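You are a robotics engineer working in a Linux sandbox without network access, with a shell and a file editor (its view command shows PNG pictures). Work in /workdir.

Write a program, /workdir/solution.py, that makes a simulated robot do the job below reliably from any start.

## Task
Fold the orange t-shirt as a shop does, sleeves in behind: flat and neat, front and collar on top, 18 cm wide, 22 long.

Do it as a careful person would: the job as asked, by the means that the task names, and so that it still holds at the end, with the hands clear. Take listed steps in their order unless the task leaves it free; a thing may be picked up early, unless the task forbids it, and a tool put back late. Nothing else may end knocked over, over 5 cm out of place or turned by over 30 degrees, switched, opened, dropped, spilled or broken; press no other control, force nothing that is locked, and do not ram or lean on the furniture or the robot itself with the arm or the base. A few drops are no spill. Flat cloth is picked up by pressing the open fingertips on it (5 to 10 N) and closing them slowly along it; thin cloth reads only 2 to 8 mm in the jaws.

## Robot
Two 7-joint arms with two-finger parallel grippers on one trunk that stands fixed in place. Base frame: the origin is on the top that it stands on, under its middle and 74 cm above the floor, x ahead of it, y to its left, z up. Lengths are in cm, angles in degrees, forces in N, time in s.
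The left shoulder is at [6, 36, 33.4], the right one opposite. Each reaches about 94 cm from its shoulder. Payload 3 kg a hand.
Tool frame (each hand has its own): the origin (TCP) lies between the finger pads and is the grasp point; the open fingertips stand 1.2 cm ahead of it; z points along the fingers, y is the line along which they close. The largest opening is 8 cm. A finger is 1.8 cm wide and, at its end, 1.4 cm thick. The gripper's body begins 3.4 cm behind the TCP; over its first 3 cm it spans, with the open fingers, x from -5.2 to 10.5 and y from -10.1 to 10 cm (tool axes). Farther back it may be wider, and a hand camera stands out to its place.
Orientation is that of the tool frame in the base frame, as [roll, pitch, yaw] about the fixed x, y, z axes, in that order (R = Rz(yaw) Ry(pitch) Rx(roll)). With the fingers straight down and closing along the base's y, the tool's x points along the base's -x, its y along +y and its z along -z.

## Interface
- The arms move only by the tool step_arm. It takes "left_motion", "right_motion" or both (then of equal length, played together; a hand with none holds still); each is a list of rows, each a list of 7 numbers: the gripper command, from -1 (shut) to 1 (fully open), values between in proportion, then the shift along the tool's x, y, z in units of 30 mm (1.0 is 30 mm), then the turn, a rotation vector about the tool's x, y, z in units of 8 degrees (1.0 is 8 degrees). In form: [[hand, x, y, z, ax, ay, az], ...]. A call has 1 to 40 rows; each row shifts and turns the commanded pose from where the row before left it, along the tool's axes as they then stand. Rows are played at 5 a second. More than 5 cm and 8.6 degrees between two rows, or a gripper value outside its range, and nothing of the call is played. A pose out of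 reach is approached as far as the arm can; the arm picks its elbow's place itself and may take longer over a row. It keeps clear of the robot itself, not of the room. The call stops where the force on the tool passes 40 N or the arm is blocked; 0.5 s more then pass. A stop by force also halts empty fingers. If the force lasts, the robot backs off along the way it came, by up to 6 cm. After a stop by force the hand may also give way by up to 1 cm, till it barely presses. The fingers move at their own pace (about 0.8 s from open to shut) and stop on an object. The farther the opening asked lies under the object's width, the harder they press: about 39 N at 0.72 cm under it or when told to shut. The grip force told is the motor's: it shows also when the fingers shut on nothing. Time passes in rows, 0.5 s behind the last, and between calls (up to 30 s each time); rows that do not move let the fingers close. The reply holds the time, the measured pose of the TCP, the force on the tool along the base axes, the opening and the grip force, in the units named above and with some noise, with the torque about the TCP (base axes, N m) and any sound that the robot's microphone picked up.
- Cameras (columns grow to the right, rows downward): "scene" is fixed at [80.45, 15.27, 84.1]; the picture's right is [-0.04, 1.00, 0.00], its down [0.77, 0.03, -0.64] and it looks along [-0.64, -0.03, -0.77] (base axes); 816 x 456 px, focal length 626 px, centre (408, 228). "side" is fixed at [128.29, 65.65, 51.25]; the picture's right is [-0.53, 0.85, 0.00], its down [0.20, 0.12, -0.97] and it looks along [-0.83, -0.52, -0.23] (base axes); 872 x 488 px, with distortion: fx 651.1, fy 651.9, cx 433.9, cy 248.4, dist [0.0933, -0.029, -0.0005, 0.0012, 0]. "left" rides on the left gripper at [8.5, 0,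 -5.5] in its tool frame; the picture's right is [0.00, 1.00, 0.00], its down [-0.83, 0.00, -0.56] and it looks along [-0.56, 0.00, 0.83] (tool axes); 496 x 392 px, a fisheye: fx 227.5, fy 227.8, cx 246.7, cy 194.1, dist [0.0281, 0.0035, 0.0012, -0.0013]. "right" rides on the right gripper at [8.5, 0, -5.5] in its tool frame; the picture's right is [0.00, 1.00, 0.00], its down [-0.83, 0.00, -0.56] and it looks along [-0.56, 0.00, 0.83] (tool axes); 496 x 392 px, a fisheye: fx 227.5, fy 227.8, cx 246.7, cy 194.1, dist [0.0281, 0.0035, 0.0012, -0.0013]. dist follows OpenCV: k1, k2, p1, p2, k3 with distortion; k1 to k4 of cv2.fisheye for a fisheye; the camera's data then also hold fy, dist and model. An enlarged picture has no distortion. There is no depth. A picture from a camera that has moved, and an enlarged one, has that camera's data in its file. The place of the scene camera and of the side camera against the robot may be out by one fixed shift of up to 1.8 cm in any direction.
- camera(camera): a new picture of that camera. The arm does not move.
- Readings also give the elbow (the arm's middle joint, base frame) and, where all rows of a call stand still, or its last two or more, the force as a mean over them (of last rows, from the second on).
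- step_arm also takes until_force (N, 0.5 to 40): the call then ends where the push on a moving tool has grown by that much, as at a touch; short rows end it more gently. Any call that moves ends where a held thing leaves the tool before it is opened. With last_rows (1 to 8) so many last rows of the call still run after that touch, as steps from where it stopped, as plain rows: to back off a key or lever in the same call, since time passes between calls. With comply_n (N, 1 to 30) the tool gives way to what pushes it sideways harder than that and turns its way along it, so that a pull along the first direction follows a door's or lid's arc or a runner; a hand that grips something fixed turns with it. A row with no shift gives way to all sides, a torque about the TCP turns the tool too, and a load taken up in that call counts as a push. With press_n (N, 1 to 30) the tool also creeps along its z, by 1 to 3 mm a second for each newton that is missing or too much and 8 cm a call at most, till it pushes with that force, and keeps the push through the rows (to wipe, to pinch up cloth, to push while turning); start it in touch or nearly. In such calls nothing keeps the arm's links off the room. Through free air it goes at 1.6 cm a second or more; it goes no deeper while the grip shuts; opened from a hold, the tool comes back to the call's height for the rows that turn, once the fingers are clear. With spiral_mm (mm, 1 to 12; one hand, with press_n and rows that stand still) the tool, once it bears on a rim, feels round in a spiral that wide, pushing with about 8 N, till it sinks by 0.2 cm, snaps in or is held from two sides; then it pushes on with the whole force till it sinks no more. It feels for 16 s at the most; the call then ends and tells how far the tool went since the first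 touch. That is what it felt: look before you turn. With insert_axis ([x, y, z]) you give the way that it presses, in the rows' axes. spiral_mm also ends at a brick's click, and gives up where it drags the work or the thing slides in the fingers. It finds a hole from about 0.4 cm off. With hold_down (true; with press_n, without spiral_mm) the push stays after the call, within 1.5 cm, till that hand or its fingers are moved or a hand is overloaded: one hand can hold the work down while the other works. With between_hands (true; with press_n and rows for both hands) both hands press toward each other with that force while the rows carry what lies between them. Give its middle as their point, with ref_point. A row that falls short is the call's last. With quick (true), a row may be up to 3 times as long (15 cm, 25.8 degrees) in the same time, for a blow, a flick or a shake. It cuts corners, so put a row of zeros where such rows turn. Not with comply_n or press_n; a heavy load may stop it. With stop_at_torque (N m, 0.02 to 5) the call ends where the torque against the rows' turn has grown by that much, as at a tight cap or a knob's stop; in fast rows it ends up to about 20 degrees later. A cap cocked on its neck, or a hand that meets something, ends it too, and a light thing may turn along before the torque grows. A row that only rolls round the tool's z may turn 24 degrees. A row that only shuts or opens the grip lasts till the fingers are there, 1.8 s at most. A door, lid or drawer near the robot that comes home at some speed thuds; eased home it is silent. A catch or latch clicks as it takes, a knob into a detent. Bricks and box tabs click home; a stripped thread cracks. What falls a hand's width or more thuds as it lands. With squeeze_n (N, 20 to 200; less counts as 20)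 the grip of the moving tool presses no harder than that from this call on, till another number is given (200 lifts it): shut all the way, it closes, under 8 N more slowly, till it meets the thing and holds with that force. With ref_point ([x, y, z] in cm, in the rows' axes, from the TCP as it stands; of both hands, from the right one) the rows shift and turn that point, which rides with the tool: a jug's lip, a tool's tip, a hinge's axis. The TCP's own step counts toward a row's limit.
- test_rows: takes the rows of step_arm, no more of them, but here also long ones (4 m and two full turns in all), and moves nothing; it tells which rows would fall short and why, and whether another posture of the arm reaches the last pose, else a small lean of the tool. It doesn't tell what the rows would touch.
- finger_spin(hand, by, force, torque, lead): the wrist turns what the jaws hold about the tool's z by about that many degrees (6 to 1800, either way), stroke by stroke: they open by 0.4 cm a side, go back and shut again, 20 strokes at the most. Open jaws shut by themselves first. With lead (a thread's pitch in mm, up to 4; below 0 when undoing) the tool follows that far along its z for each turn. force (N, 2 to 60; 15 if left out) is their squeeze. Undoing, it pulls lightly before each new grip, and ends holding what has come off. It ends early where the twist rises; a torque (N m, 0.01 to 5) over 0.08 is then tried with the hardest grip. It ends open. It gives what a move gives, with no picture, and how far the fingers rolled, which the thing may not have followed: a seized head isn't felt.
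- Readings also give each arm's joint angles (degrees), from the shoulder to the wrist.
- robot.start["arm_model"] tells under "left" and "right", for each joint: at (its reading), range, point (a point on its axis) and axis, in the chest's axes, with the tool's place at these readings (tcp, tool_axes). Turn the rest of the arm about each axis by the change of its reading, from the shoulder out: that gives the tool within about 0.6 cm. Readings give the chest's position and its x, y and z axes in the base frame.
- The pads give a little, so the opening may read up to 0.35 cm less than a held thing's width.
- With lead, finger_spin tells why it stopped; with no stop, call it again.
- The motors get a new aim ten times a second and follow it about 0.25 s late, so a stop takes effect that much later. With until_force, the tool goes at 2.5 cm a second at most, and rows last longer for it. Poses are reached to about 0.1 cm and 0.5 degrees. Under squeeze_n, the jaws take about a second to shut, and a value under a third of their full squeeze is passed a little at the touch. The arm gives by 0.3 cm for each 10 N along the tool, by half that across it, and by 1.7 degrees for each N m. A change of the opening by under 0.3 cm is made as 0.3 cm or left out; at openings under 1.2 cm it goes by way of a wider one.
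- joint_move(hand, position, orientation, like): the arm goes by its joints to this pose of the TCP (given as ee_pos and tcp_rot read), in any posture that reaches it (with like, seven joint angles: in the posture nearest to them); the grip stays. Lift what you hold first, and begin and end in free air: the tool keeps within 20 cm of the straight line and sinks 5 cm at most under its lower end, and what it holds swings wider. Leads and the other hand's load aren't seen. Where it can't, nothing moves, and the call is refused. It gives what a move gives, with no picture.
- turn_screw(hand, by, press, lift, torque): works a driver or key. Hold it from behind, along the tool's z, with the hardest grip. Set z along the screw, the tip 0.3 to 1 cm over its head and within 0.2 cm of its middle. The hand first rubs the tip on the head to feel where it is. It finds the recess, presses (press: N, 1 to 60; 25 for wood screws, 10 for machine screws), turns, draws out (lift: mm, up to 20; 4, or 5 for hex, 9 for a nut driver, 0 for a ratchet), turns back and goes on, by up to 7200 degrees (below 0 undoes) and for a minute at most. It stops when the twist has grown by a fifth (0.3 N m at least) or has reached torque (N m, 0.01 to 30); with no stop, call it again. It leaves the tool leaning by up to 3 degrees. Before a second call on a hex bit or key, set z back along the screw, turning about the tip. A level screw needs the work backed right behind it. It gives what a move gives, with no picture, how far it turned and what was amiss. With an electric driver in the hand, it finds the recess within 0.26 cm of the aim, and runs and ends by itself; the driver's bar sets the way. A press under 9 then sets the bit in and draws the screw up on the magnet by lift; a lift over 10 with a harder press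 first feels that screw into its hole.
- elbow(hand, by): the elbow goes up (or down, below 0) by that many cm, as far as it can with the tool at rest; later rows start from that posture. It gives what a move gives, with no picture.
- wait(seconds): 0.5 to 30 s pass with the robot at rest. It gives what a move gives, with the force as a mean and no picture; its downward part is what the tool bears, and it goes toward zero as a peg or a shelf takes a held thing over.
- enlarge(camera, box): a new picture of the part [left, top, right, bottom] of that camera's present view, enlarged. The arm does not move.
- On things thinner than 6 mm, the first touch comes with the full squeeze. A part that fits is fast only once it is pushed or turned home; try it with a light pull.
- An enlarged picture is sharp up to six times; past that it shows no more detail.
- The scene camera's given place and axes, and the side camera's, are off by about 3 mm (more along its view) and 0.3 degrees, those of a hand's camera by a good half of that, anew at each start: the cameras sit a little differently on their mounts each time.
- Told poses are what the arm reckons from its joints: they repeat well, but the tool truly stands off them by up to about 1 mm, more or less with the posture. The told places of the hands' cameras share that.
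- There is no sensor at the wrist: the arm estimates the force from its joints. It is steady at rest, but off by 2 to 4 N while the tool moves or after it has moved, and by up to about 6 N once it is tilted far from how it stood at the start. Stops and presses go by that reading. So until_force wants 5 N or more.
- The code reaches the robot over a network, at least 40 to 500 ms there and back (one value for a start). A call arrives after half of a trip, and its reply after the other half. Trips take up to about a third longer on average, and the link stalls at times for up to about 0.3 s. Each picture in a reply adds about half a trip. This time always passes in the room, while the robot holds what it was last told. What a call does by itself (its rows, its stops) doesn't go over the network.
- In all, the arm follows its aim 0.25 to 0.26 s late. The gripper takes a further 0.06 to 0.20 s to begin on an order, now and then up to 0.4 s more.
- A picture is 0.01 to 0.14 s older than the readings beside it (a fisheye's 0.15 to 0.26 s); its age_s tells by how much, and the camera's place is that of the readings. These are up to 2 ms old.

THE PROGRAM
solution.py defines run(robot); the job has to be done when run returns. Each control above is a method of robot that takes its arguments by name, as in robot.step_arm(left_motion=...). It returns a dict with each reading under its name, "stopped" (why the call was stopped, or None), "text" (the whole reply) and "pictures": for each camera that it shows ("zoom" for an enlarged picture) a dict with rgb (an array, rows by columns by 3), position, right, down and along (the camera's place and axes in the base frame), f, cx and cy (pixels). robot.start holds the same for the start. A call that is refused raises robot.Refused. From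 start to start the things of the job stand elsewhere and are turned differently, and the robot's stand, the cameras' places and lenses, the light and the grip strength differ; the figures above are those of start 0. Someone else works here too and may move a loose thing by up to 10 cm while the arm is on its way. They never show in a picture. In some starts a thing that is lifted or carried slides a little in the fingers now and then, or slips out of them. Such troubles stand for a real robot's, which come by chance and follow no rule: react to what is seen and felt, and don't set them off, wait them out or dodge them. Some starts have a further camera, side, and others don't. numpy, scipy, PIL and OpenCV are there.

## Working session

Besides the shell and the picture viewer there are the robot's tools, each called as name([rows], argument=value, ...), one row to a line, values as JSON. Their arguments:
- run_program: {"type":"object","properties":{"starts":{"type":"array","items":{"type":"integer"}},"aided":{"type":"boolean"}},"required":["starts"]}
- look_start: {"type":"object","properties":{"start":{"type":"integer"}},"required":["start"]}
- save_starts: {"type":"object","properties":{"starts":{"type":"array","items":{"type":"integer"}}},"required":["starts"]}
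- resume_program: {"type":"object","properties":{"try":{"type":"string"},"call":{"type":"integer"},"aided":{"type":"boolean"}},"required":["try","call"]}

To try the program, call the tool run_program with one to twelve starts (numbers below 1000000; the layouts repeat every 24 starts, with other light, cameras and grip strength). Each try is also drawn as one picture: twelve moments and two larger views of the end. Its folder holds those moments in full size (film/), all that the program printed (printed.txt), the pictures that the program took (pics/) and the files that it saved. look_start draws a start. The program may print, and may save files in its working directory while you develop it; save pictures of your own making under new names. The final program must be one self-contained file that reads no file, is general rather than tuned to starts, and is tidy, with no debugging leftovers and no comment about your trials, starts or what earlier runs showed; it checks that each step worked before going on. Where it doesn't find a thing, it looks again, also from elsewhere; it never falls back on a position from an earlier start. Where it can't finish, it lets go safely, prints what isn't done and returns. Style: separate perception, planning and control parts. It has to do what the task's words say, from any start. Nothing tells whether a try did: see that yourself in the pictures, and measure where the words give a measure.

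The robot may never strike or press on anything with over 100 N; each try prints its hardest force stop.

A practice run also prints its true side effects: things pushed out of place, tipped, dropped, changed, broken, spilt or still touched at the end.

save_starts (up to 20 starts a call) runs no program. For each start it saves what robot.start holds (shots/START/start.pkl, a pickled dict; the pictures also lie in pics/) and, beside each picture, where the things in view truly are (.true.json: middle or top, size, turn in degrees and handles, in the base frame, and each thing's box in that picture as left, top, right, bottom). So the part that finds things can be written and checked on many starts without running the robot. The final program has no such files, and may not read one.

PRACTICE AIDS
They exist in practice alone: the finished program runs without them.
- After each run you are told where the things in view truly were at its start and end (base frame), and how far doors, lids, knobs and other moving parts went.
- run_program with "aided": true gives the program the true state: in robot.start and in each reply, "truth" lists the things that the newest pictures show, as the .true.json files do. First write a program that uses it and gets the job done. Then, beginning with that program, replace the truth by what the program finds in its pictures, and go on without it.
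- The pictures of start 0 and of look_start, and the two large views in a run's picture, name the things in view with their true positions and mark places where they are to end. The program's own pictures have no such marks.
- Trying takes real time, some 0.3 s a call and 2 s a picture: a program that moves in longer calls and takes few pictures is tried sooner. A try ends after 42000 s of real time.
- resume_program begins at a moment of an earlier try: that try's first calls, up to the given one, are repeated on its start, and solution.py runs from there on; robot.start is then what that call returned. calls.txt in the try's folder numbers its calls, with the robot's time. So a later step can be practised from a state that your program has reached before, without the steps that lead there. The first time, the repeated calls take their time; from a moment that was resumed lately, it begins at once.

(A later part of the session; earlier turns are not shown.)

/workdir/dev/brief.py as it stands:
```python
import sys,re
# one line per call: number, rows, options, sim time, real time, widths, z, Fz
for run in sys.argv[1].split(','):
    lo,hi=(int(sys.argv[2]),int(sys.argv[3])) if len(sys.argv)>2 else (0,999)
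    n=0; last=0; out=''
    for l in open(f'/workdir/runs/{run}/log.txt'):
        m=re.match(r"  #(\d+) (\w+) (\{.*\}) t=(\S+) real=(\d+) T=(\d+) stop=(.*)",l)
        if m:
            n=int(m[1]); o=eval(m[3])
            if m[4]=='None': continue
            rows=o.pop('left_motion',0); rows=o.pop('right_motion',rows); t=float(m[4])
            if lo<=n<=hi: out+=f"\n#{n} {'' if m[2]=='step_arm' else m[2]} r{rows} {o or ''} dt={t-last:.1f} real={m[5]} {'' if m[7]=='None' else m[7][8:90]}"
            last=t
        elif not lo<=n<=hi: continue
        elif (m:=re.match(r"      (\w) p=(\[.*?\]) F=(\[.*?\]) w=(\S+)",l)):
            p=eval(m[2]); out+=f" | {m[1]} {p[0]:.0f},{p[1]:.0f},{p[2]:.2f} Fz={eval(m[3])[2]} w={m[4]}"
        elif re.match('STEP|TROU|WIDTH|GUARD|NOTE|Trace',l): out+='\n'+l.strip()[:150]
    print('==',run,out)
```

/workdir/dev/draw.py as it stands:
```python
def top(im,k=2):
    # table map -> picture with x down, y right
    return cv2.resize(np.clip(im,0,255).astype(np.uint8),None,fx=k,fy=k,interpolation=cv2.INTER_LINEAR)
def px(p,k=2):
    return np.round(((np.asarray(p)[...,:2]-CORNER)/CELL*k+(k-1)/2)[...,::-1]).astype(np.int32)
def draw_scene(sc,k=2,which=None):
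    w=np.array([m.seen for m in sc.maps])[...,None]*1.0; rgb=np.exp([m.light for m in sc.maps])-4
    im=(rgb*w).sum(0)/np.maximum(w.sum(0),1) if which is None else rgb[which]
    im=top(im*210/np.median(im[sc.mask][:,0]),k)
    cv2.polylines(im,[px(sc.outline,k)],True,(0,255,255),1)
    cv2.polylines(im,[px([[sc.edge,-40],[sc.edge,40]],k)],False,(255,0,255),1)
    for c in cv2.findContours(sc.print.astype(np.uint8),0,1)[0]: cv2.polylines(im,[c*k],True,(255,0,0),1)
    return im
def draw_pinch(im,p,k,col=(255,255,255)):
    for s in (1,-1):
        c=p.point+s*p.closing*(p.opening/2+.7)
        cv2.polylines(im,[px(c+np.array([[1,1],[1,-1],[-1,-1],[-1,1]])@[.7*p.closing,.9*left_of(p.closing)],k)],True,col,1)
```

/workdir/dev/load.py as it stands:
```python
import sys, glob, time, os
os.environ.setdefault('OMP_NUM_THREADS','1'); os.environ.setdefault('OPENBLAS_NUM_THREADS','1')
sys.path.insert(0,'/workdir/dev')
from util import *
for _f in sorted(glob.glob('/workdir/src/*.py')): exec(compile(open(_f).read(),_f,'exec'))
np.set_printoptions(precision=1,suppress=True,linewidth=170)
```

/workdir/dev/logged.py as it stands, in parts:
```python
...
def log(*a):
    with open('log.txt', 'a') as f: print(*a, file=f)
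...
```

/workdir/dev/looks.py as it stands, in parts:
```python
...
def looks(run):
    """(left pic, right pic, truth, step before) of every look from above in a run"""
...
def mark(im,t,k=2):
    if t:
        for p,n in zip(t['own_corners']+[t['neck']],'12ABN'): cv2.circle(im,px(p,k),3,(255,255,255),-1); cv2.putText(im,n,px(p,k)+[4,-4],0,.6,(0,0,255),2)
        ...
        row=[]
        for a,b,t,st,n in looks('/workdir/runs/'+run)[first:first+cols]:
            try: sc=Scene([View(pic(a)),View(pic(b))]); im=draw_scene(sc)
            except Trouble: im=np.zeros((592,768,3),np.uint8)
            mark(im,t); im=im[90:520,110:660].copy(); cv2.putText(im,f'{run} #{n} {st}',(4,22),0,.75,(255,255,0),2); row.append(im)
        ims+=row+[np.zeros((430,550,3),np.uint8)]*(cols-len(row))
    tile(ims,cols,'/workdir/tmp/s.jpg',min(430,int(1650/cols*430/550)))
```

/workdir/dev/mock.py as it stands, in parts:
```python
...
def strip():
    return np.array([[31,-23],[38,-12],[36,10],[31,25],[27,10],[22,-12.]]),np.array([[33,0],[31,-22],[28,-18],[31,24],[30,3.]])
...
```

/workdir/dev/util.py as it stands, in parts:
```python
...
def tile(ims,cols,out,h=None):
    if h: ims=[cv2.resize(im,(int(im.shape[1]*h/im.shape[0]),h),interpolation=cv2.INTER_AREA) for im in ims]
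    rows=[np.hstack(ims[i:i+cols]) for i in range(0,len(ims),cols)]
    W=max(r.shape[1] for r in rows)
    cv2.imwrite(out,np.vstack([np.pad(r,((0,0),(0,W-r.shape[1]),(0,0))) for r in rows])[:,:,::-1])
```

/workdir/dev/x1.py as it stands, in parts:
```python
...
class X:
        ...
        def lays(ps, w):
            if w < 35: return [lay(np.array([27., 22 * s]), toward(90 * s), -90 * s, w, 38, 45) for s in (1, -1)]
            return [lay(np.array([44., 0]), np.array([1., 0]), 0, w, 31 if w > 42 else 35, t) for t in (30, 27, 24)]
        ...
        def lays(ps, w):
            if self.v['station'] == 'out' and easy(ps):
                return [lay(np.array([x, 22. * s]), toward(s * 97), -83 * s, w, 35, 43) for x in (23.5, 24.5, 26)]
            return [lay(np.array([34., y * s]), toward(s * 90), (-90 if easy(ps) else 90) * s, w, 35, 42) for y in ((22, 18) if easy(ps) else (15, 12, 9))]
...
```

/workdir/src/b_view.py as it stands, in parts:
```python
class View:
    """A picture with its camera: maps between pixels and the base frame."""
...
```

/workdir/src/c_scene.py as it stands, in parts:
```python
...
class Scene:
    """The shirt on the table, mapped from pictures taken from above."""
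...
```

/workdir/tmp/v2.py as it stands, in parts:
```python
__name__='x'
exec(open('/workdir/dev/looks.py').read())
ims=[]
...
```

run_program(starts=[1,2,3,4,5,6,8,10,11,12,13,17], aided=true)

```text
start 1: the program ran to its end; ended at 118 s after 44 calls; force stops 0; side effects: none; picture: runs/008_start1/film.png
truly, at the start (base frame, cm): orange t-shirt middle [22.6, -6.6, 2.8], its own corners (two of the hem, then the upper outer ends) [[19.9, -12.6, 0.2], [29.0, -11.0, 0.2], [32.1, -8.3, 0.1], [13.8, -9.9, 0.1]], the middle of its top edge [25.9, 3.0, 0.2], 20% lying open; small screen middle [33.5, -61.0, 11.3], turned -90.0 degrees
truly, at the end (base frame, cm): orange t-shirt middle [32.4, -0.7, 0.4], its own corners (two of the hem, then the upper outer ends) [[17.3, 16.2, 1.8], [46.7, 16.0, 1.8], [55.7, -12.3, 0.9], [9.7, -10.1, 0.1]], the middle of its top edge [32.1, -20.4, 0.2], 87% lying open; yellow star tray middle [20.5, 16.0, -22.7], turned -90.0 degrees; pink star tray middle [23.5, -5.5, -22.7], turned -90.0 degrees; white tube middle [18.5, 29.7, -22.0], turned 0.0 degrees; green star tray middle [20.5, -27.0, -22.7], turned -90.0 degrees; white tube middle [12.5, 29.7, -22.0], turned 0.0 degrees; rack board middle [21.5, -5.5, -25.9], turned -90.0 degrees; white tube middle [18.5, 34.9, -22.0], turned 0.0 degrees; white tube middle [12.5, 34.9, -22.0], turned 0.0 degrees

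start 2: the program ran to its end; ended at 122 s after 35 calls; force stops 0; side effects: child tee is still touched; picture: runs/008_start2/film.png
truly, at the start (base frame, cm): orange t-shirt middle [21.1, -0.8, 2.8], its own corners (two of the hem, then the upper outer ends) [[18.9, -6.9, 0.2], [27.8, -4.7, 0.2], [30.7, -1.9, 0.1], [12.6, -4.6, 0.1]], the middle of its top edge [23.9, 9.0, 0.2], 21% lying open; small screen middle [33.5, -61.0, 11.3], turned -90.0 degrees
truly, at the end (base frame, cm): orange t-shirt middle [33.9, 1.3, 0.8], its own corners (two of the hem, then the upper outer ends) [[44.2, -19.4, 1.6], [20.6, -20.3, 0.2], [20.5, 10.9, 0.1], [46.9, 8.4, 0.1]], the middle of its top edge [34.3, 21.1, 0.2], 77% lying open; small screen middle [33.5, -61.0, 11.3], turned -90.0 degrees

start 3: the program ran to its end; ended at 202 s after 49 calls; force stops 1, the hardest at 47 N; side effects: child tee is still touched; picture: runs/008_start3/film.png
truly, at the start (base frame, cm): orange t-shirt middle [18.3, 10.7, 2.8], its own corners (two of the hem, then the upper outer ends) [[18.1, 17.2, 0.2], [10.6, 11.8, 0.2], [9.0, 8.1, 0.1], [24.8, 17.4, 0.1]], the middle of its top edge [19.4, 0.5, 0.2], 20% lying open
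truly, at the end (base frame, cm): orange t-shirt middle [23.8, 13.5, 1.1], its own corners (two of the hem, then the upper outer ends) [[36.1, -2.6, 0.5], [23.2, -5.8, 0.4], [9.4, 13.0, 0.6], [36.9, 20.0, 0.9]], the middle of its top edge [14.8, 18.9, 2.8], 45% lying open; yellow star tray middle [19.5, -16.0, -22.7], turned 90.0 degrees; rack board middle [18.5, 5.5, -25.9], turned 90.0 degrees; green star tray middle [19.5, 27.0, -22.7], turned 90.0 degrees

start 4: the program ran to its end; ended at 109 s after 37 calls; force stops 0; side effects: child tee is still touched; picture: runs/008_start4/film.png
truly, at the start (base frame, cm): orange t-shirt middle [26.2, 4.6, 2.8], its own corners (two of the hem, then the upper outer ends) [[29.2, 10.4, 0.2], [20.1, 9.3, 0.2], [16.8, 6.8, 0.1], [35.1, 7.3, 0.1]], the middle of its top edge [22.3, -4.8, 0.2], 20% lying open
truly, at the end (base frame, cm): orange t-shirt middle [33.8, -3.9, 1.1], its own corners (two of the hem, then the upper outer ends) [[17.6, 14.0, 0.2], [43.7, 17.2, 1.7], [33.3, -8.4, 0.7], [20.6, -15.3, 2.1]], the middle of its top edge [42.3, -16.3, 3.2], 56% lying open; yellow star tray middle [19.5, -16.0, -22.7], turned 90.0 degrees; green star tray middle [19.5, 27.0, -22.7], turned 90.0 degrees; rack board middle [18.5, 5.5, -25.9], turned 90.0 degrees

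start 5: the program ran to its end; ended at 142 s after 54 calls; force stops 0; side effects: child tee is still touched; picture: runs/008_start5/film.png
truly, at the start (base frame, cm): orange t-shirt middle [19.9, 5.1, 2.8], its own corners (two of the hem, then the upper outer ends) [[23.4, 10.7, 0.2], [14.2, 10.4, 0.2], [10.7, 8.3, 0.1], [29.0, 7.0, 0.1]], the middle of its top edge [15.1, -3.8, 0.2], 20% lying open
truly, at the end (base frame, cm): orange t-shirt middle [26.0, 25.5, 28.3], its own corners (two of the hem, then the upper outer ends) [[10.2, 21.8, 44.6], [7.2, 22.0, 21.4], [32.1, 30.1, 3.6], [40.9, 20.2, 43.7]], the middle of its top edge [43.7, 23.7, 26.2], 21% lying open

start 6: the program ran to its end; ended at 125 s after 49 calls; force stops 0; side effects: child tee is still touched; picture: runs/008_start6/film.png
truly, at the start (base frame, cm): orange t-shirt middle [18.4, 8.0, 2.8], its own corners (two of the hem, then the upper outer ends) [[19.3, 14.5, 0.2], [11.0, 10.5, 0.2], [8.8, 7.1, 0.1], [25.9, 13.5, 0.1]], the middle of its top edge [17.7, -2.1, 0.2], 20% lying open
truly, at the end (base frame, cm): orange t-shirt middle [30.2, 0.8, 0.4], its own corners (two of the hem, then the upper outer ends) [[45.6, -20.7, 0.1], [16.9, -19.7, 0.1], [16.4, 11.8, 0.5], [46.5, 13.9, -4.6]], the middle of its top edge [26.2, 19.9, 0.2], 73% lying open; rack board middle [18.5, 5.5, -25.9], turned 90.0 degrees

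start 8: the program ran to its end; ended at 135 s after 50 calls; force stops 0; side effects: child tee is still touched; picture: runs/008_start8/film.png
truly, at the start (base frame, cm): orange t-shirt middle [20.1, 8.9, 2.8], its own corners (two of the hem, then the upper outer ends) [[24.0, 14.2, 0.2], [14.8, 14.5, 0.2], [11.2, 12.6, 0.1], [29.4, 10.2, 0.1]], the middle of its top edge [14.8, 0.2, 0.2], 20% lying open
truly, at the end (base frame, cm): orange t-shirt middle [26.2, 0.8, 0.5], its own corners (two of the hem, then the upper outer ends) [[37.9, -19.0, 0.1], [12.8, -17.7, 0.1], [6.6, 11.4, 0.1], [42.3, 8.4, 0.1]], the middle of its top edge [25.9, 20.0, 1.0], 87% lying open; rack board middle [18.5, 5.5, -25.9], turned 90.0 degrees

start 10: the program ran to its end; ended at 142 s after 50 calls; force stops 0; side effects: child tee is still touched; picture: runs/008_start10/film.png
truly, at the start (base frame, cm): orange t-shirt middle [24.6, 1.8, 2.8], its own corners (two of the hem, then the upper outer ends) [[26.3, 8.1, 0.2], [17.6, 5.1, 0.2], [14.9, 2.1, 0.1], [32.8, 6.3, 0.1]], the middle of its top edge [22.7, -8.2, 0.2], 21% lying open
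truly, at the end (base frame, cm): orange t-shirt middle [31.6, -0.1, 0.4], its own corners (two of the hem, then the upper outer ends) [[46.4, -15.0, 0.2], [18.7, -13.6, 1.4], [17.1, 12.2, 0.6], [46.6, 8.6, -7.8]], the middle of its top edge [32.0, 17.9, 0.9], 69% lying open; pink star tray middle [16.5, 5.5, -22.7], turned 90.0 degrees; rack board middle [18.5, 5.5, -25.9], turned 90.0 degrees; yellow star tray middle [19.5, -16.0, -22.7], turned 90.0 degrees

start 11: the program ran to its end; ended at 132 s after 53 calls; force stops 0; side effects: child tee is still touched; picture: runs/008_start11/film.png
truly, at the start (base frame, cm): orange t-shirt middle [25.6, 4.4, 2.8], its own corners (two of the hem, then the upper outer ends) [[24.8, -2.1, 0.2], [32.9, 2.1, 0.2], [35.1, 5.5, 0.1], [18.1, -1.3, 0.1]], the middle of its top edge [26.0, 14.5, 0.2], 21% lying open
truly, at the end (base frame, cm): orange t-shirt middle [32.6, -0.9, 0.6], its own corners (two of the hem, then the upper outer ends) [[19.3, 16.0, 0.2], [45.5, 18.9, 0.1], [48.5, -10.5, 0.5], [21.7, -13.4, 1.5]], the middle of its top edge [32.1, -20.3, 0.2], 85% lying open

start 12: the program ran to its end; ended at 133 s after 50 calls; force stops 0; side effects: child tee is still touched; picture: runs/008_start12/film.png
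truly, at the start (base frame, cm): orange t-shirt middle [26.7, 6.4, 2.8], its own corners (two of the hem, then the upper outer ends) [[29.7, 12.2, 0.2], [20.6, 11.1, 0.2], [17.3, 8.7, 0.1], [35.6, 9.1, 0.1]], the middle of its top edge [22.7, -3.0, 0.2], 20% lying open
truly, at the end (base frame, cm): orange t-shirt middle [29.8, 29.6, 23.3], its own corners (two of the hem, then the upper outer ends) [[45.1, 25.9, 40.0], [17.7, 24.0, 36.1], [17.2, 24.5, 12.3], [44.1, 32.6, 9.3]], the middle of its top edge [27.8, 33.2, 5.9], 20% lying open

start 13: the program ran to its end; ended at 130 s after 47 calls; force stops 1, the hardest at 50 N; side effects: child tee is still touched; picture: runs/008_start13/film.png
truly, at the start (base frame, cm): orange t-shirt middle [26.0, 10.3, 2.8], its own corners (two of the hem, then the upper outer ends) [[28.4, 16.4, 0.2], [19.4, 14.4, 0.2], [16.4, 11.7, 0.1], [34.6, 13.9, 0.1]], the middle of its top edge [23.0, 0.6, 0.2], 20% lying open
truly, at the end (base frame, cm): orange t-shirt middle [33.1, -1.1, 32.1], its own corners (two of the hem, then the upper outer ends) [[28.1, 15.5, 39.8], [39.8, 16.1, 23.5], [32.0, -5.5, 7.2], [34.4, -18.3, 39.7]], the middle of its top edge [31.3, -19.6, 29.3], 15% lying open

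start 17: the program ran to its end; ended at 159 s after 65 calls; force stops 3, the hardest at 64 N; side effects: child tee is still touched; picture: runs/008_start17/film.png
truly, at the start (base frame, cm): orange t-shirt middle [22.5, 0.2, 2.8], its own corners (two of the hem, then the upper outer ends) [[20.4, -6.0, 0.2], [29.3, -3.5, 0.2], [32.1, -0.5, 0.1], [14.1, -3.9, 0.1]], the middle of its top edge [24.8, 10.1, 0.2], 21% lying open; small screen middle [33.5, -61.0, 11.3], turned -90.0 degrees
truly, at the end (base frame, cm): orange t-shirt middle [32.0, -24.4, 25.1], its own corners (two of the hem, then the upper outer ends) [[47.7, -21.1, 41.8], [51.5, -31.9, 17.9], [29.9, -23.7, 0.1], [13.7, -21.8, 42.2]], the middle of its top edge [14.4, -26.5, 19.7], 16% lying open
```

```bash
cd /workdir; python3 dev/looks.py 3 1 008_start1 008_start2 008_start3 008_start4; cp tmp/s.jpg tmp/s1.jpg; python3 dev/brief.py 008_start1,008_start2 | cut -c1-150
```

```text
== 008_start1 
#1  r14  dt=3.5 real=11  | l 33,15,36.20 Fz=1.7 w=8.0 | r 33,-15,36.21 Fz=-1.8 w=8.0
STEP spread
#5  r17  dt=17.6 real=38  | l 28,2,9.49 Fz=2.6 w=3.42 | r 16,-11,9.31 Fz=-1.1 w=3.45
#8  r4  dt=2.7 real=76  | l 26,2,2.28 Fz=3.3 w=3.42 | r 14,-12,2.28 Fz=0.3 w=3.45
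#9  r1  dt=1.1 real=86  | l 26,2,1.94 Fz=5.8 w=3.42 | r 14,-12,1.88 Fz=0.7 w=3.45
#10  r1  dt=1.0 real=105  | l 26,2,1.80 Fz=14.5 w=3.39 | r 14,-12,1.72 Fz=4.9 w=3.45
#11  r1  dt=5.9 real=483  | l 26,2,1.82 Fz=10.9 w=0.72 | r 14,-12,1.71 Fz=5.6 w=0.55
#12  r14  dt=3.7 real=186  | l 33,10,45.19 Fz=0.7 w=0.61 | r 33,-9,45.30 Fz=-1.9 w=0.29
#13  r35 {'until_force': 6} dt=3.4 real=206 in row 12 (right hand): the force on the tool changed by as much as was asked; the | l 33,15,45.20 Fz=0.1 
WIDTH 27.1961628350298
#15  r13  dt=6.1 real=514  | l 46,-23,43.17 Fz=-0.3 w=0.58 | r 19,-23,43.23 Fz=-1.4 w=0.29
#16  r20  dt=5.7 real=442  | l 46,26,3.18 Fz=1.1 w=0.58 | r 18,25,3.33 Fz=0.3 w=0.29
#18  r1  dt=1.9 real=133  | l 46,26,3.20 Fz=1.4 w=2.99 | r 18,25,3.33 Fz=0.2 w=2.99
#19  r3  dt=1.6 real=103  | l 46,29,10.06 Fz=-0.1 w=2.99 | r 19,27,10.16 Fz=-2.2 w=2.99
NOTE pair NB
#20  r13  dt=3.5 real=12  | l 33,15,36.36 Fz=0.2 w=8.0 | r 33,-15,36.31 Fz=-3.0 w=7.97
#21 joint_move r0 {'hand': 'left'} dt=1.6 real=6  | l 33,15,36.25 Fz=1.2 w=8.0
#22 joint_move r0 {'hand': 'right'} dt=1.6 real=6  | r 33,-15,36.18 Fz=-1.2 w=7.97
STEP hem
#26  r13  dt=18.6 real=50  | l 44,-5,9.68 Fz=1.0 w=3.42 | r 17,0,9.52 Fz=-0.7 w=3.36
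#29  r4  dt=2.8 real=56  | l 44,-5,1.59 Fz=2.9 w=3.42 | r 18,-0,1.63 Fz=6.5 w=3.36
#30  r1  dt=1.0 real=83  | l 44,-5,1.53 Fz=5.1 w=3.42 | r 18,-0,1.65 Fz=2.6 w=3.36
#31  r1  dt=1.1 real=82  | l 44,-5,1.53 Fz=5.1 w=3.42 | r 18,-0,1.61 Fz=14.2 w=3.39
#32  r1  dt=5.9 real=504  | l 44,-5,1.50 Fz=5.4 w=0.67 | r 18,0,1.61 Fz=14.1 w=0.46
#33  r12  dt=3.4 real=215  | l 46,-26,41.18 Fz=1.3 w=0.29 | r 20,-26,41.08 Fz=-2.0 w=0.43
#35  r18  dt=5.1 real=219  | l 46,18,3.05 Fz=1.5 w=0.29 | r 19,18,3.13 Fz=-1.1 w=0.43
#37  r1  dt=1.9 real=59  | l 46,18,3.07 Fz=1.5 w=2.99 | r 19,18,3.15 Fz=-1.1 w=3.04
#38  r3  dt=1.5 real=37  | l 46,22,9.84 Fz=0.6 w=2.99 | r 20,21,9.92 Fz=-3.3 w=3.04
#39  r13  dt=3.7 real=12  | l 33,15,36.18 Fz=0.1 w=7.95 | r 33,-15,36.18 Fz=-1.8 w=8.0
#40 joint_move r0 {'hand': 'left'} dt=2.0 real=6  | l 33,15,36.16 Fz=1.4 w=7.95
STEP side [32.  16.3] [-0. -1.] [-1.  0.] 1.0
#44  r16  dt=9.5 real=22  | l 23,15,9.05 Fz=2.7 w=3.02 | r 20,-11,9.24 Fz=1.2 w=3.36
GUARD
== 008_start2 
#1  r14  dt=3.6 real=11  | l 33,15,36.13 Fz=-0.6 w=7.99 | r 33,-15,36.14 Fz=0.4 w=7.99
STEP spread
#5  r16  dt=19.5 real=45  | l 25,8,9.60 Fz=0.2 w=3.46 | r 36,-3,8.23 Fz=-0.2 w=3.64
#8  r4  dt=3.5 real=132  | l 24,8,2.35 Fz=4.2 w=3.17 | r 31,-2,1.97 Fz=1.3 w=3.64
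#9  r1  dt=1.7 real=127  | l 24,8,2.23 Fz=4.7 w=2.47 | r 31,-2,1.69 Fz=6.2 w=3.64
#10  r1  dt=1.0 real=88  | l 24,8,2.17 Fz=6.4 w=3.35 | r 31,-2,1.69 Fz=6.2 w=3.64
#11  r1  dt=1.0 real=83  | l 24,8,2.10 Fz=9.7 w=3.35 | r 31,-2,1.69 Fz=6.2 w=3.64
#12  r1  dt=5.9 real=354  | l 24,8,2.10 Fz=9.4 w=0.59 | r 31,-2,1.69 Fz=6.0 w=0.25
#13  r13  dt=3.6 real=173  | l 33,6,45.26 Fz=-0.3 w=0.47 | r 33,-7,44.99 Fz=1.3 w=0.25
#14  r40 {'until_force': 6} dt=3.0 real=150 in row 10 (left hand): the force on the tool changed by as much as was asked; the  | l 33,10,45.14 Fz=-1.0
WIDTH 18.812060739299763
#15 elbow r0 {'hand': 'right', 'by': 10} dt=1.3 real=76  | r 33,-11,44.95 Fz=-1.0 w=0.25
#17  r11  dt=5.0 real=298  | l 20,24,43.13 Fz=-1.4 w=0.47 | r 38,22,43.14 Fz=-0.5 w=0.25
#18  r20  dt=4.8 real=420  | l 26,-24,3.06 Fz=0.3 w=0.47 | r 44,-26,3.19 Fz=0.7 w=0.25
#20  r1  dt=2.1 real=146  | l 26,-24,3.03 Fz=-0.1 w=2.95 | r 45,-26,3.22 Fz=0.8 w=3.04
#21  r3  dt=1.8 real=104  | l 26,-26,9.98 Fz=-1.7 w=2.95 | r 46,-28,10.16 Fz=0.7 w=3.04
NOTE pair NA
#22  r19  dt=4.7 real=16  | l 33,15,36.20 Fz=-0.5 w=7.96 | r 33,-15,36.19 Fz=-0.7 w=7.99
#23 joint_move r0 {'hand': 'right'} dt=2.3 real=8  | r 33,-15,36.25 Fz=-0.3 w=7.99
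STEP hem
#27  r9  dt=34.2 real=96  | l 39,1,9.40 Fz=0.3 w=3.44 | r 15,5,9.64 Fz=0.3 w=3.37
#30  r4  dt=2.7 real=51  | l 38,0,1.63 Fz=2.5 w=3.44 | r 15,5,1.69 Fz=7.7 w=3.37
#31  r1  dt=1.0 real=92  | l 38,0,1.59 Fz=8.8 w=3.44 | r 15,5,1.66 Fz=9.1 w=3.37
#32  r1  dt=5.9 real=548  | l 38,-0,1.61 Fz=7.2 w=0.2 | r 16,5,1.69 Fz=10.8 w=0.59
#33  r30  dt=6.8 real=492  | l 20,27,41.03 Fz=-0.6 w=0.2 | r 45,26,41.17 Fz=-1.7 w=0.34
#35  r18  dt=5.9 real=270  | l 19,-18,3.08 Fz=0.1 w=0.2 | r 46,-18,3.10 Fz=3.1 w=0.34
GUARD
```

View /workdir/tmp/s1.jpg

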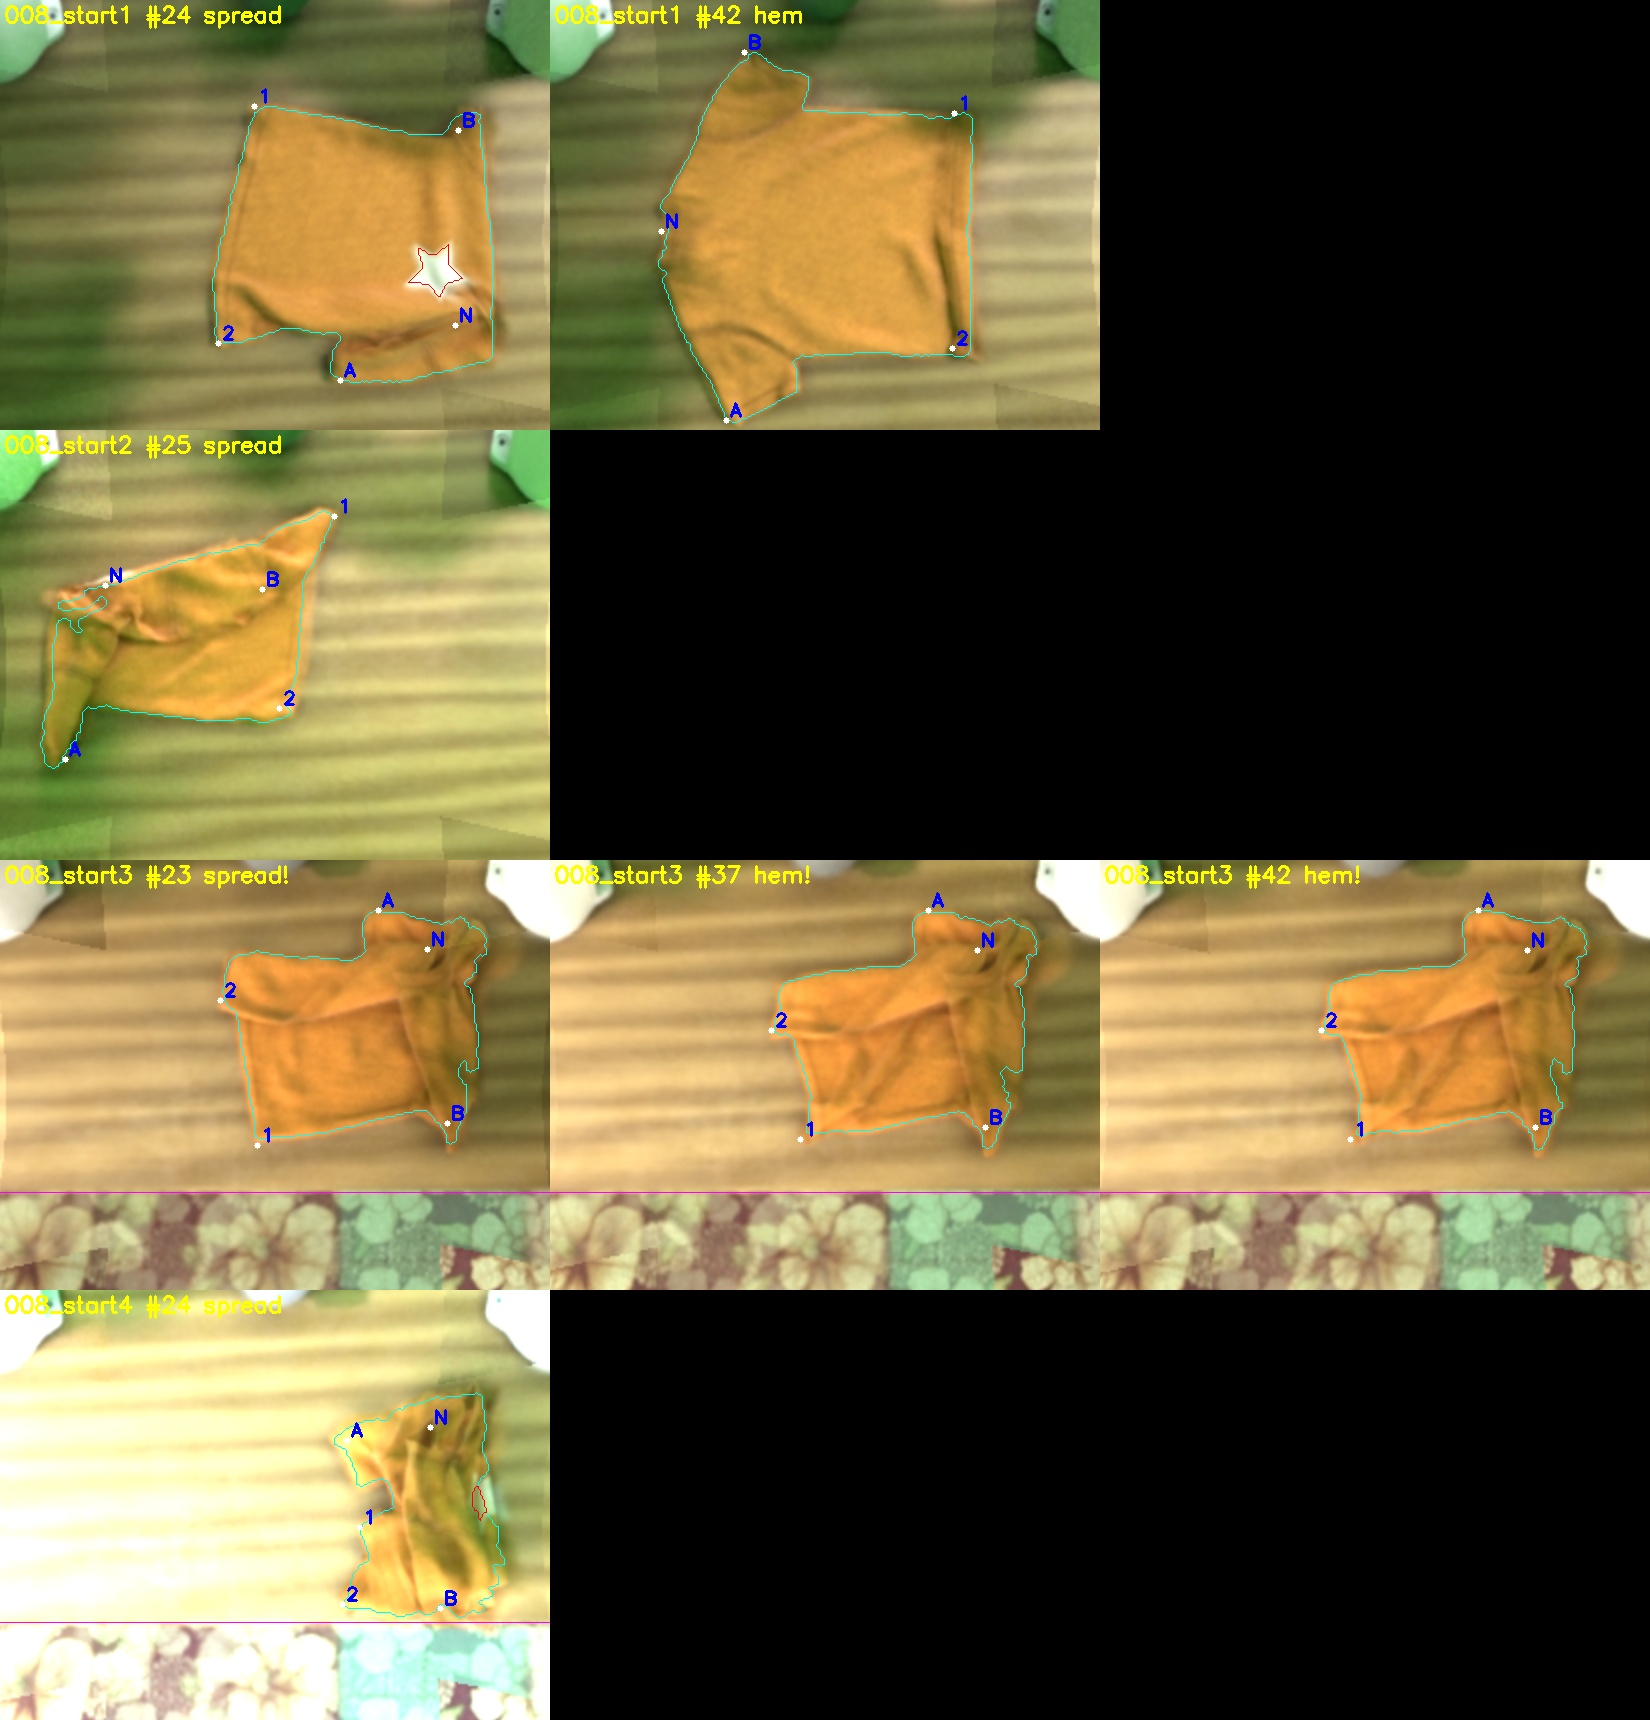

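```bash
cd /workdir; cat > dev/all_looks.py <<'E'
__name__='x'
exec(open('/workdir/dev/looks.py').read())
# all_looks.py cols height first runs...: every look of the runs, in one sheet
ims=[]
for run in sys.argv[4:]:
    for a,b,t,st,n in looks('/workdir/runs/'+run)[int(sys.argv[3]):]:
        try: sc=Scene([View(pic(a)),View(pic(b))]); im=draw_scene(sc)
        except Trouble: im=np.zeros((592,768,3),np.uint8)
        mark(im,t); im=im[70:530,110:660].copy(); cv2.putText(im,f'{run} #{n} {st}',(4,22),0,.8,(255,255,0),2); ims.append(im)
tile(ims,int(sys.argv[1]),'/workdir/tmp/s.jpg',int(sys.argv[2])); print(len(ims))
E
python3 dev/all_looks.py 5 260 1 008_start{5,6,8,10,11,12,13,17}; grep -H "TROUBLE\|WIDTH" runs/008_*/log.txt | cut -c10-260
```

```text
18
start1/log.txt:WIDTH 27.1961628350298
start10/log.txt:WIDTH 45.03836101271023
start10/log.txt:TROUBLE there is no cloth between the fingers ['run', '<genexpr>', 'spread', 'take', 'close', '_check_hold']
start11/log.txt:WIDTH 46.22683188209041
start12/log.txt:WIDTH 25.6419343123224
start12/log.txt:TROUBLE an arm fell short of its goal ['run', '<genexpr>', 'spread', 'carry', '_play']
start13/log.txt:WIDTH 44.909026629430734
start13/log.txt:TROUBLE there is no cloth between the fingers ['run', 'by_hem', 'carry', '_check_hold']
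start13/log.txt:TROUBLE2 there is no cloth between the fingers
start13/log.txt:WIDTH 35.191138794354934
start17/log.txt:TROUBLE stopped in row 16 (right hand): the force on the tool passed its limit at 64 N (the readings are from after the stop) (hand on the other arm); the commanded pose is now the measured one ['run', '<genexpr>', 'spread', 'take', 'h
start17/log.txt:TROUBLE stopped in row 16 (right hand): the force on the tool passed its limit at 48 N (the readings are from after the stop) (hand on the other arm); the commanded pose is now the measured one ['run', '<genexpr>', 'spread', 'take', 'h
start17/log.txt:WIDTH 28.021993314649883
start17/log.txt:WIDTH 32.65986979267018
start2/log.txt:WIDTH 18.812060739299763
start3/log.txt:WIDTH 26.160296714493235
start3/log.txt:TROUBLE an arm fell short of its goal ['run', '<genexpr>', 'spread', 'carry', '_play']
start3/log.txt:TROUBLE stopped in row 3 (left hand): the held thing left the tool; the commanded pose is now the measured one ['run', 'by_hem', 'carry', '_play']
start3/log.txt:TROUBLE stopped in row 13 (right hand): the force on the tool passed its limit at 47 N (the readings are from after the stop) (hand on the other arm); the commanded pose is now the measured one ['run', 'by_hem', 'take', 'hover', '_play'
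start4/log.txt:WIDTH 21.49580925348447
start4/log.txt:WIDTH 36.69851986153454
start5/log.txt:WIDTH 45.930840719702694
start5/log.txt:WIDTH 28.786281131163918
start6/log.txt:WIDTH 26.946786528820702
start6/log.txt:TROUBLE an arm fell short of its goal ['run', '<genexpr>', 'spread', 'carry', '_play']
start6/log.txt:TROUBLE an arm fell short of its goal ['run', 'by_hem', 'let_go', 'release', '_play']
start8/log.txt:WIDTH 26.752662739622323
start8/log.txt:TROUBLE an arm fell short of its goal ['run', 'by_hem', 'carry', '_play']
```

View /workdir/tmp/s.jpg

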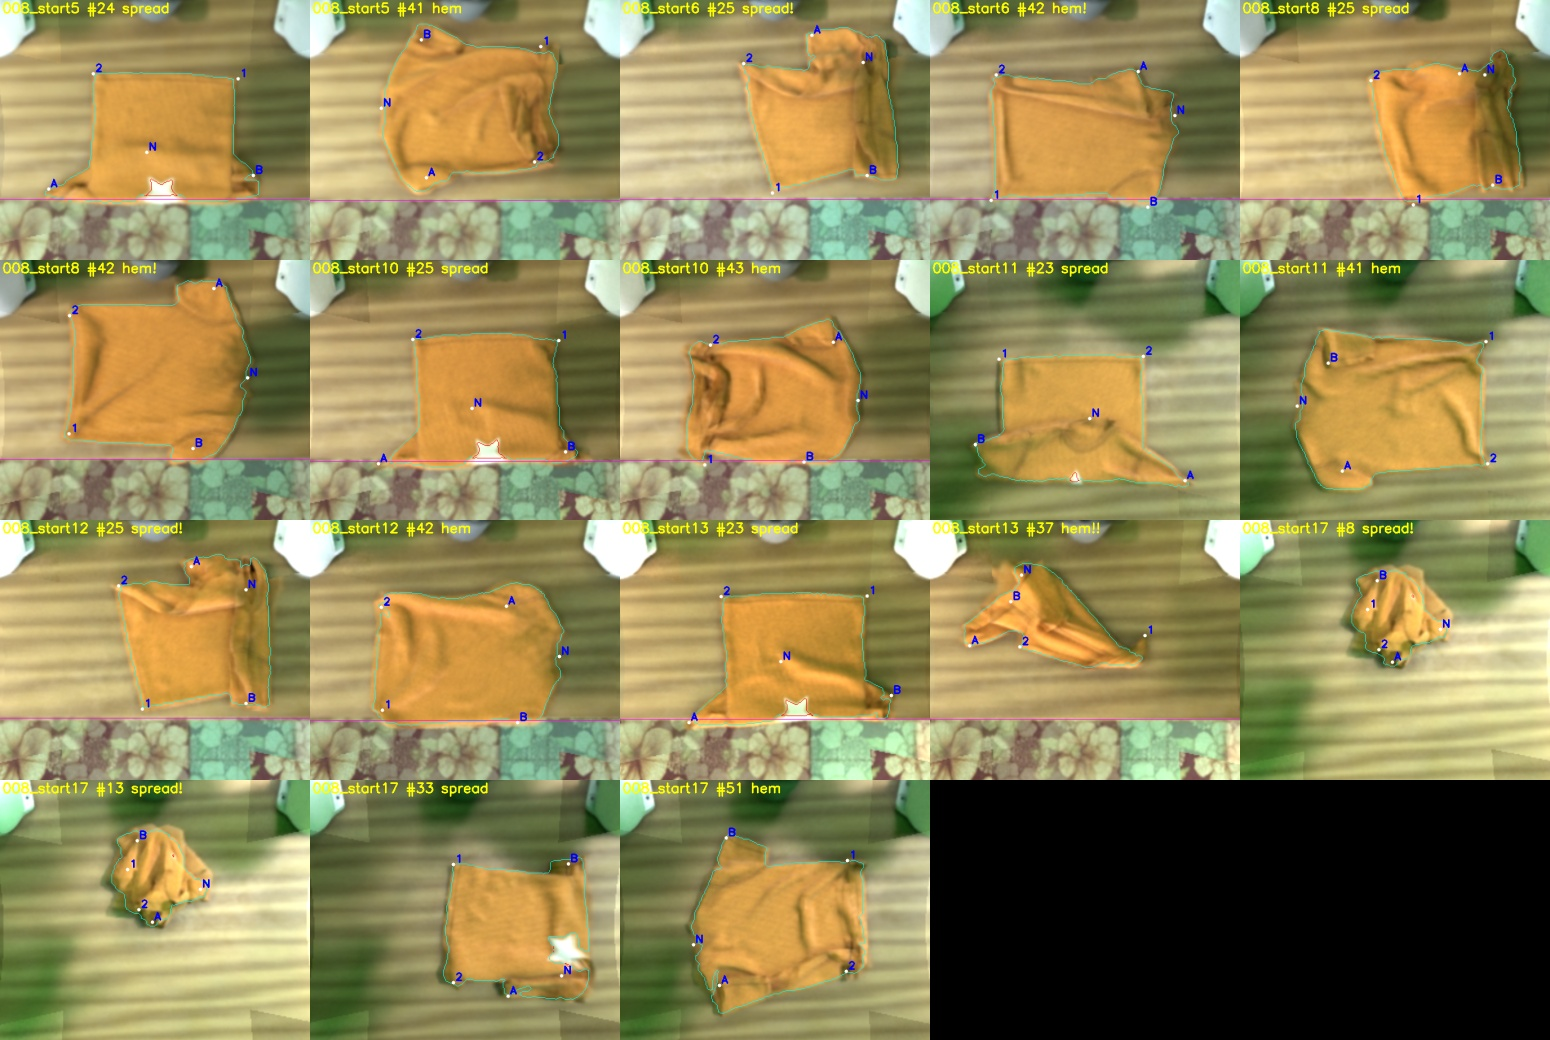

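```bash
cd /workdir
python3 - <<'E'
import re
for run in ('17','3','6','8','12','13'):
    L=open(f'/workdir/runs/008_start{run}/log.txt').read().split('\n')
    for i,l in enumerate(L):
        if l.startswith('TROUBLE ') and 'no cloth' not in l and 'held thing' not in l or (run=='13' and 'limit' in l):
            if 'limit' in l and run=='13': i+=3
            r=[x for x in L[:i] if x.startswith(('reach','lay opt'))][-1]
            print(run,re.sub(r'array|np.float64|[()]| +(?= )','',r)[:380]); 
            for x in L[i-3:i]: print('   ',x.strip()[:200])
E
```

```text
17 reach [[24. , 9.2], [15., -6.]] 'left', 'right', 19, 0.59, [[23.8, 9.2], 60, [13.8, -5.8], 110], [[ 25.1, 8.6, 8.4, -24.4, 9.9, -4.5, 44. , 25. , 2. , -86.2, 6. , 16.4], [ 15.4, -5.4, 8.3, 190.7, 12. , 2.3, 20. , 25. , 2. , 142.8, 7. , 8.3]] 21.5
    #5 step_arm {'left_motion': 16, 'right_motion': 16} t=19.4 real=39 T=77 stop=stopped in row 16 (right hand): the force on the tool passed its limit at 64 N (the readings are from after the stop) (hand
    l p=[25.48, 10.95, 12.69] F=[0.5, 0.2, 0.9] w=3.46 q=[36, -11, 16, 166, 17, 33, 1]
    r p=[18.58, -7.99, 12.31] F=[1.1, -0.8, 0.4] w=3.42 q=[63, -11, 1, 168, 22, 31, -131]
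17 reach [[24.2, 9. ], [15., -6.]] 'left', 'right', 15, 0.58, [[24.2, 9.2], 54, [14., -6.], 108], [[ 25.5, 8.5, 8.4, -29.3, 9.2, -5.1, 44. , 25. , 2. , -92.4, 7.6, 14.6], [ 15.6, -5.6, 8.3, 193.1, 11.4, 2.6, 20. , 25. , 2. , 140.5, 6.9, 8.1]] 11.1
    #10 step_arm {'left_motion': 16, 'right_motion': 16} t=37.7 real=35 T=140 stop=stopped in row 16 (right hand): the force on the tool passed its limit at 48 N (the readings are from after the stop) (ha
    l p=[25.83, 10.77, 12.25] F=[-0.6, 0.0, 0.2] w=3.38 q=[34, -9, 18, 165, 16, 32, -1]
    r p=[18.59, -8.2, 12.42] F=[-0.8, -1.2, -1.0] w=3.46 q=[64, -12, -1, 168, 19, 32, -130]
3 lay options [9, 0.23, 10, 0.26, 399, 2.97, 150, 1.56]
    #16 step_arm {'left_motion': 19, 'right_motion': 19} t=51.0 real=378 T=2135 stop=None
    l p=[40.66, 25.5, 3.21] F=[-2.2, -0.7, 1.0] w=0.28 q=[-1, 16, 18, 155, 52, 16, -110]
    r p=[15.03, 23.42, 3.69] F=[0.7, -1.8, 0.3] w=0.53 q=[51, 44, 28, 107, -9, 43, -28]
3 reach [[35.2, 0. ], [23.5, -3.8]] 'left', 'right', 53, 0.45, [[35.8, 0.5], -92, [23.8, -3.8], -159], [[ 39.6, -0. , 7.5, -7.9, 28.4, -3.9, 38.6, -18. , 2. , -17.5, -5. , -12.9], [ 24.7, -6.6, 7.9, 108.2, 6.8, -20.8, 11.7, -18. , 2. , 91.8, 18.1, 30.1]] 36.7
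    #39 step_arm {'left_motion': 13, 'right_motion': 13} t=153.7 real=95 T=3624 stop=stopped in row 13 (right hand): the force on the tool passed its limit at 47 N (the readings are from after the stop) (
    l p=[37.47, 3.26, 12.39] F=[-0.9, 1.1, -0.7] w=3.38 q=[25, 15, 17, 132, 11, 54, 12]
    r p=[27.54, -8.58, 11.2] F=[-1.2, 1.2, -0.1] w=3.43 q=[78, -4, -23, 164, 73, 16, -118]
6 lay options [11, 0.19, 31, 0.98, 239, 1.45, 181, 0.94]
    #18 step_arm {'left_motion': 20, 'right_motion': 20} t=46.3 real=357 T=1726 stop=None
    l p=[41.08, 25.42, 3.2] F=[1.4, -1.4, 1.7] w=0.24 q=[12, 16, 8, 154, 65, 16, -78]
    r p=[14.43, 23.03, 3.49] F=[2.3, 0.0, -0.1] w=0.54 q=[53, 43, 26, 109, -6, 41, -73]
6 reach [[40.2, 1.2], [17. , -4.8]] 'left', 'right', 9, 0.21, [[17. , -4.8], 50, [40.2, 1. ], -125], [[ 17.3, -5. , 8.5, -220.5, 2.1, -1.8, 19.7, -18. , 2. , -233.5, 1.7, -13.4], [ 41.1, 0.3, 8.4, -36. , 6.4, -4.7, 42.5, -18. , 2. , -48.9, 8.5, -13.3]] 14.4
    #38 step_arm {'left_motion': 3, 'right_motion': 3} t=93.1 real=48 T=3572 stop=None
    l p=[19.97, -20.06, 7.17] F=[-1.3, 1.4, 0.9] w=2.99 q=[63, 34, 14, 111, -10, 49, -151]
    r p=[43.07, -20.64, 7.69] F=[0.9, 0.8, 0.1] w=2.99 q=[1, 11, 19, 152, 30, 25, 40]
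8 reach [[42.2, 3. ], [19. , -3.2]] 'left', 'right', 9, 0.21, [[18., -3.], 106, [43.2, 3.5], -113], [[ 17. , -3.3, 8.4, -164.2, -7.2, -2. , 12.1, -18. , 2. , -174.6, 7.5, -4.1], [ 43.3, 3.5, 8.5, 156.7, 0.6, -0.3, 38.4, -18. , 2. , 143.8, 0.8, -18.5]] 15.8
    #36 step_arm {'left_motion': 19, 'right_motion': 19} t=98.3 real=272 T=3590 stop=None
    l p=[12.2, -16.56, 3.47] F=[-0.5, -0.9, -0.3] w=0.34 q=[69, 31, 12, 124, -1, 33, -94]
    r p=[38.41, -18.46, 3.16] F=[0.9, 1.1, -0.9] w=0.5 q=[25, 17, 7, 152, 85, 14, -195]
12 lay options [11, 0.24, 11, 0.22, 236, 1.15, 209, 1.34]
    #18 step_arm {'left_motion': 19, 'right_motion': 19} t=46.4 real=369 T=1650 stop=None
    l p=[40.5, 25.55, 3.21] F=[-1.9, -2.7, -0.8] w=0.25 q=[-2, 16, 19, 155, 50, 16, -61]
    r p=[15.11, 23.3, 3.53] F=[3.1, -0.1, 0.8] w=0.34 q=[51, 45, 29, 106, -10, 46, -71]
13 reach [[19.8, 17.8], [19.8, -9.2]] 'left', 'right', 22, 0.2, [[19.8, 18. ], 42, [19.5, -9.5], 136], [[ 22. , 15.5, 7.7, -227.9, 16.8, -18.6, 13.5, 18. , 2. , -137.7, 9.3, -32.4], [ 20.6, -8.4, 8.3, 46.4, 7.8, 8.2, 37. , 18. , 2. , 136.9, 2.3, 13.9]] 10.1
    #30 step_arm {'left_motion': 1, 'right_motion': 1, 'squeeze_n': 20} t=75.3 real=102 T=1954 stop=stopped in row 1 (right hand): the force on the tool passed its limit at 50 N (the readings are from aft
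    l p=[20.01, 17.55, 1.72] F=[1.2, -1.0, 2.5] w=1.33 q=[72, 13, -15, 166, 16, 27, -188]
    r p=[19.78, -9.28, 1.71] F=[1.1, -0.5, 0.9] w=1.12 q=[47, 15, 12, 164, -5, 12, 17]
```

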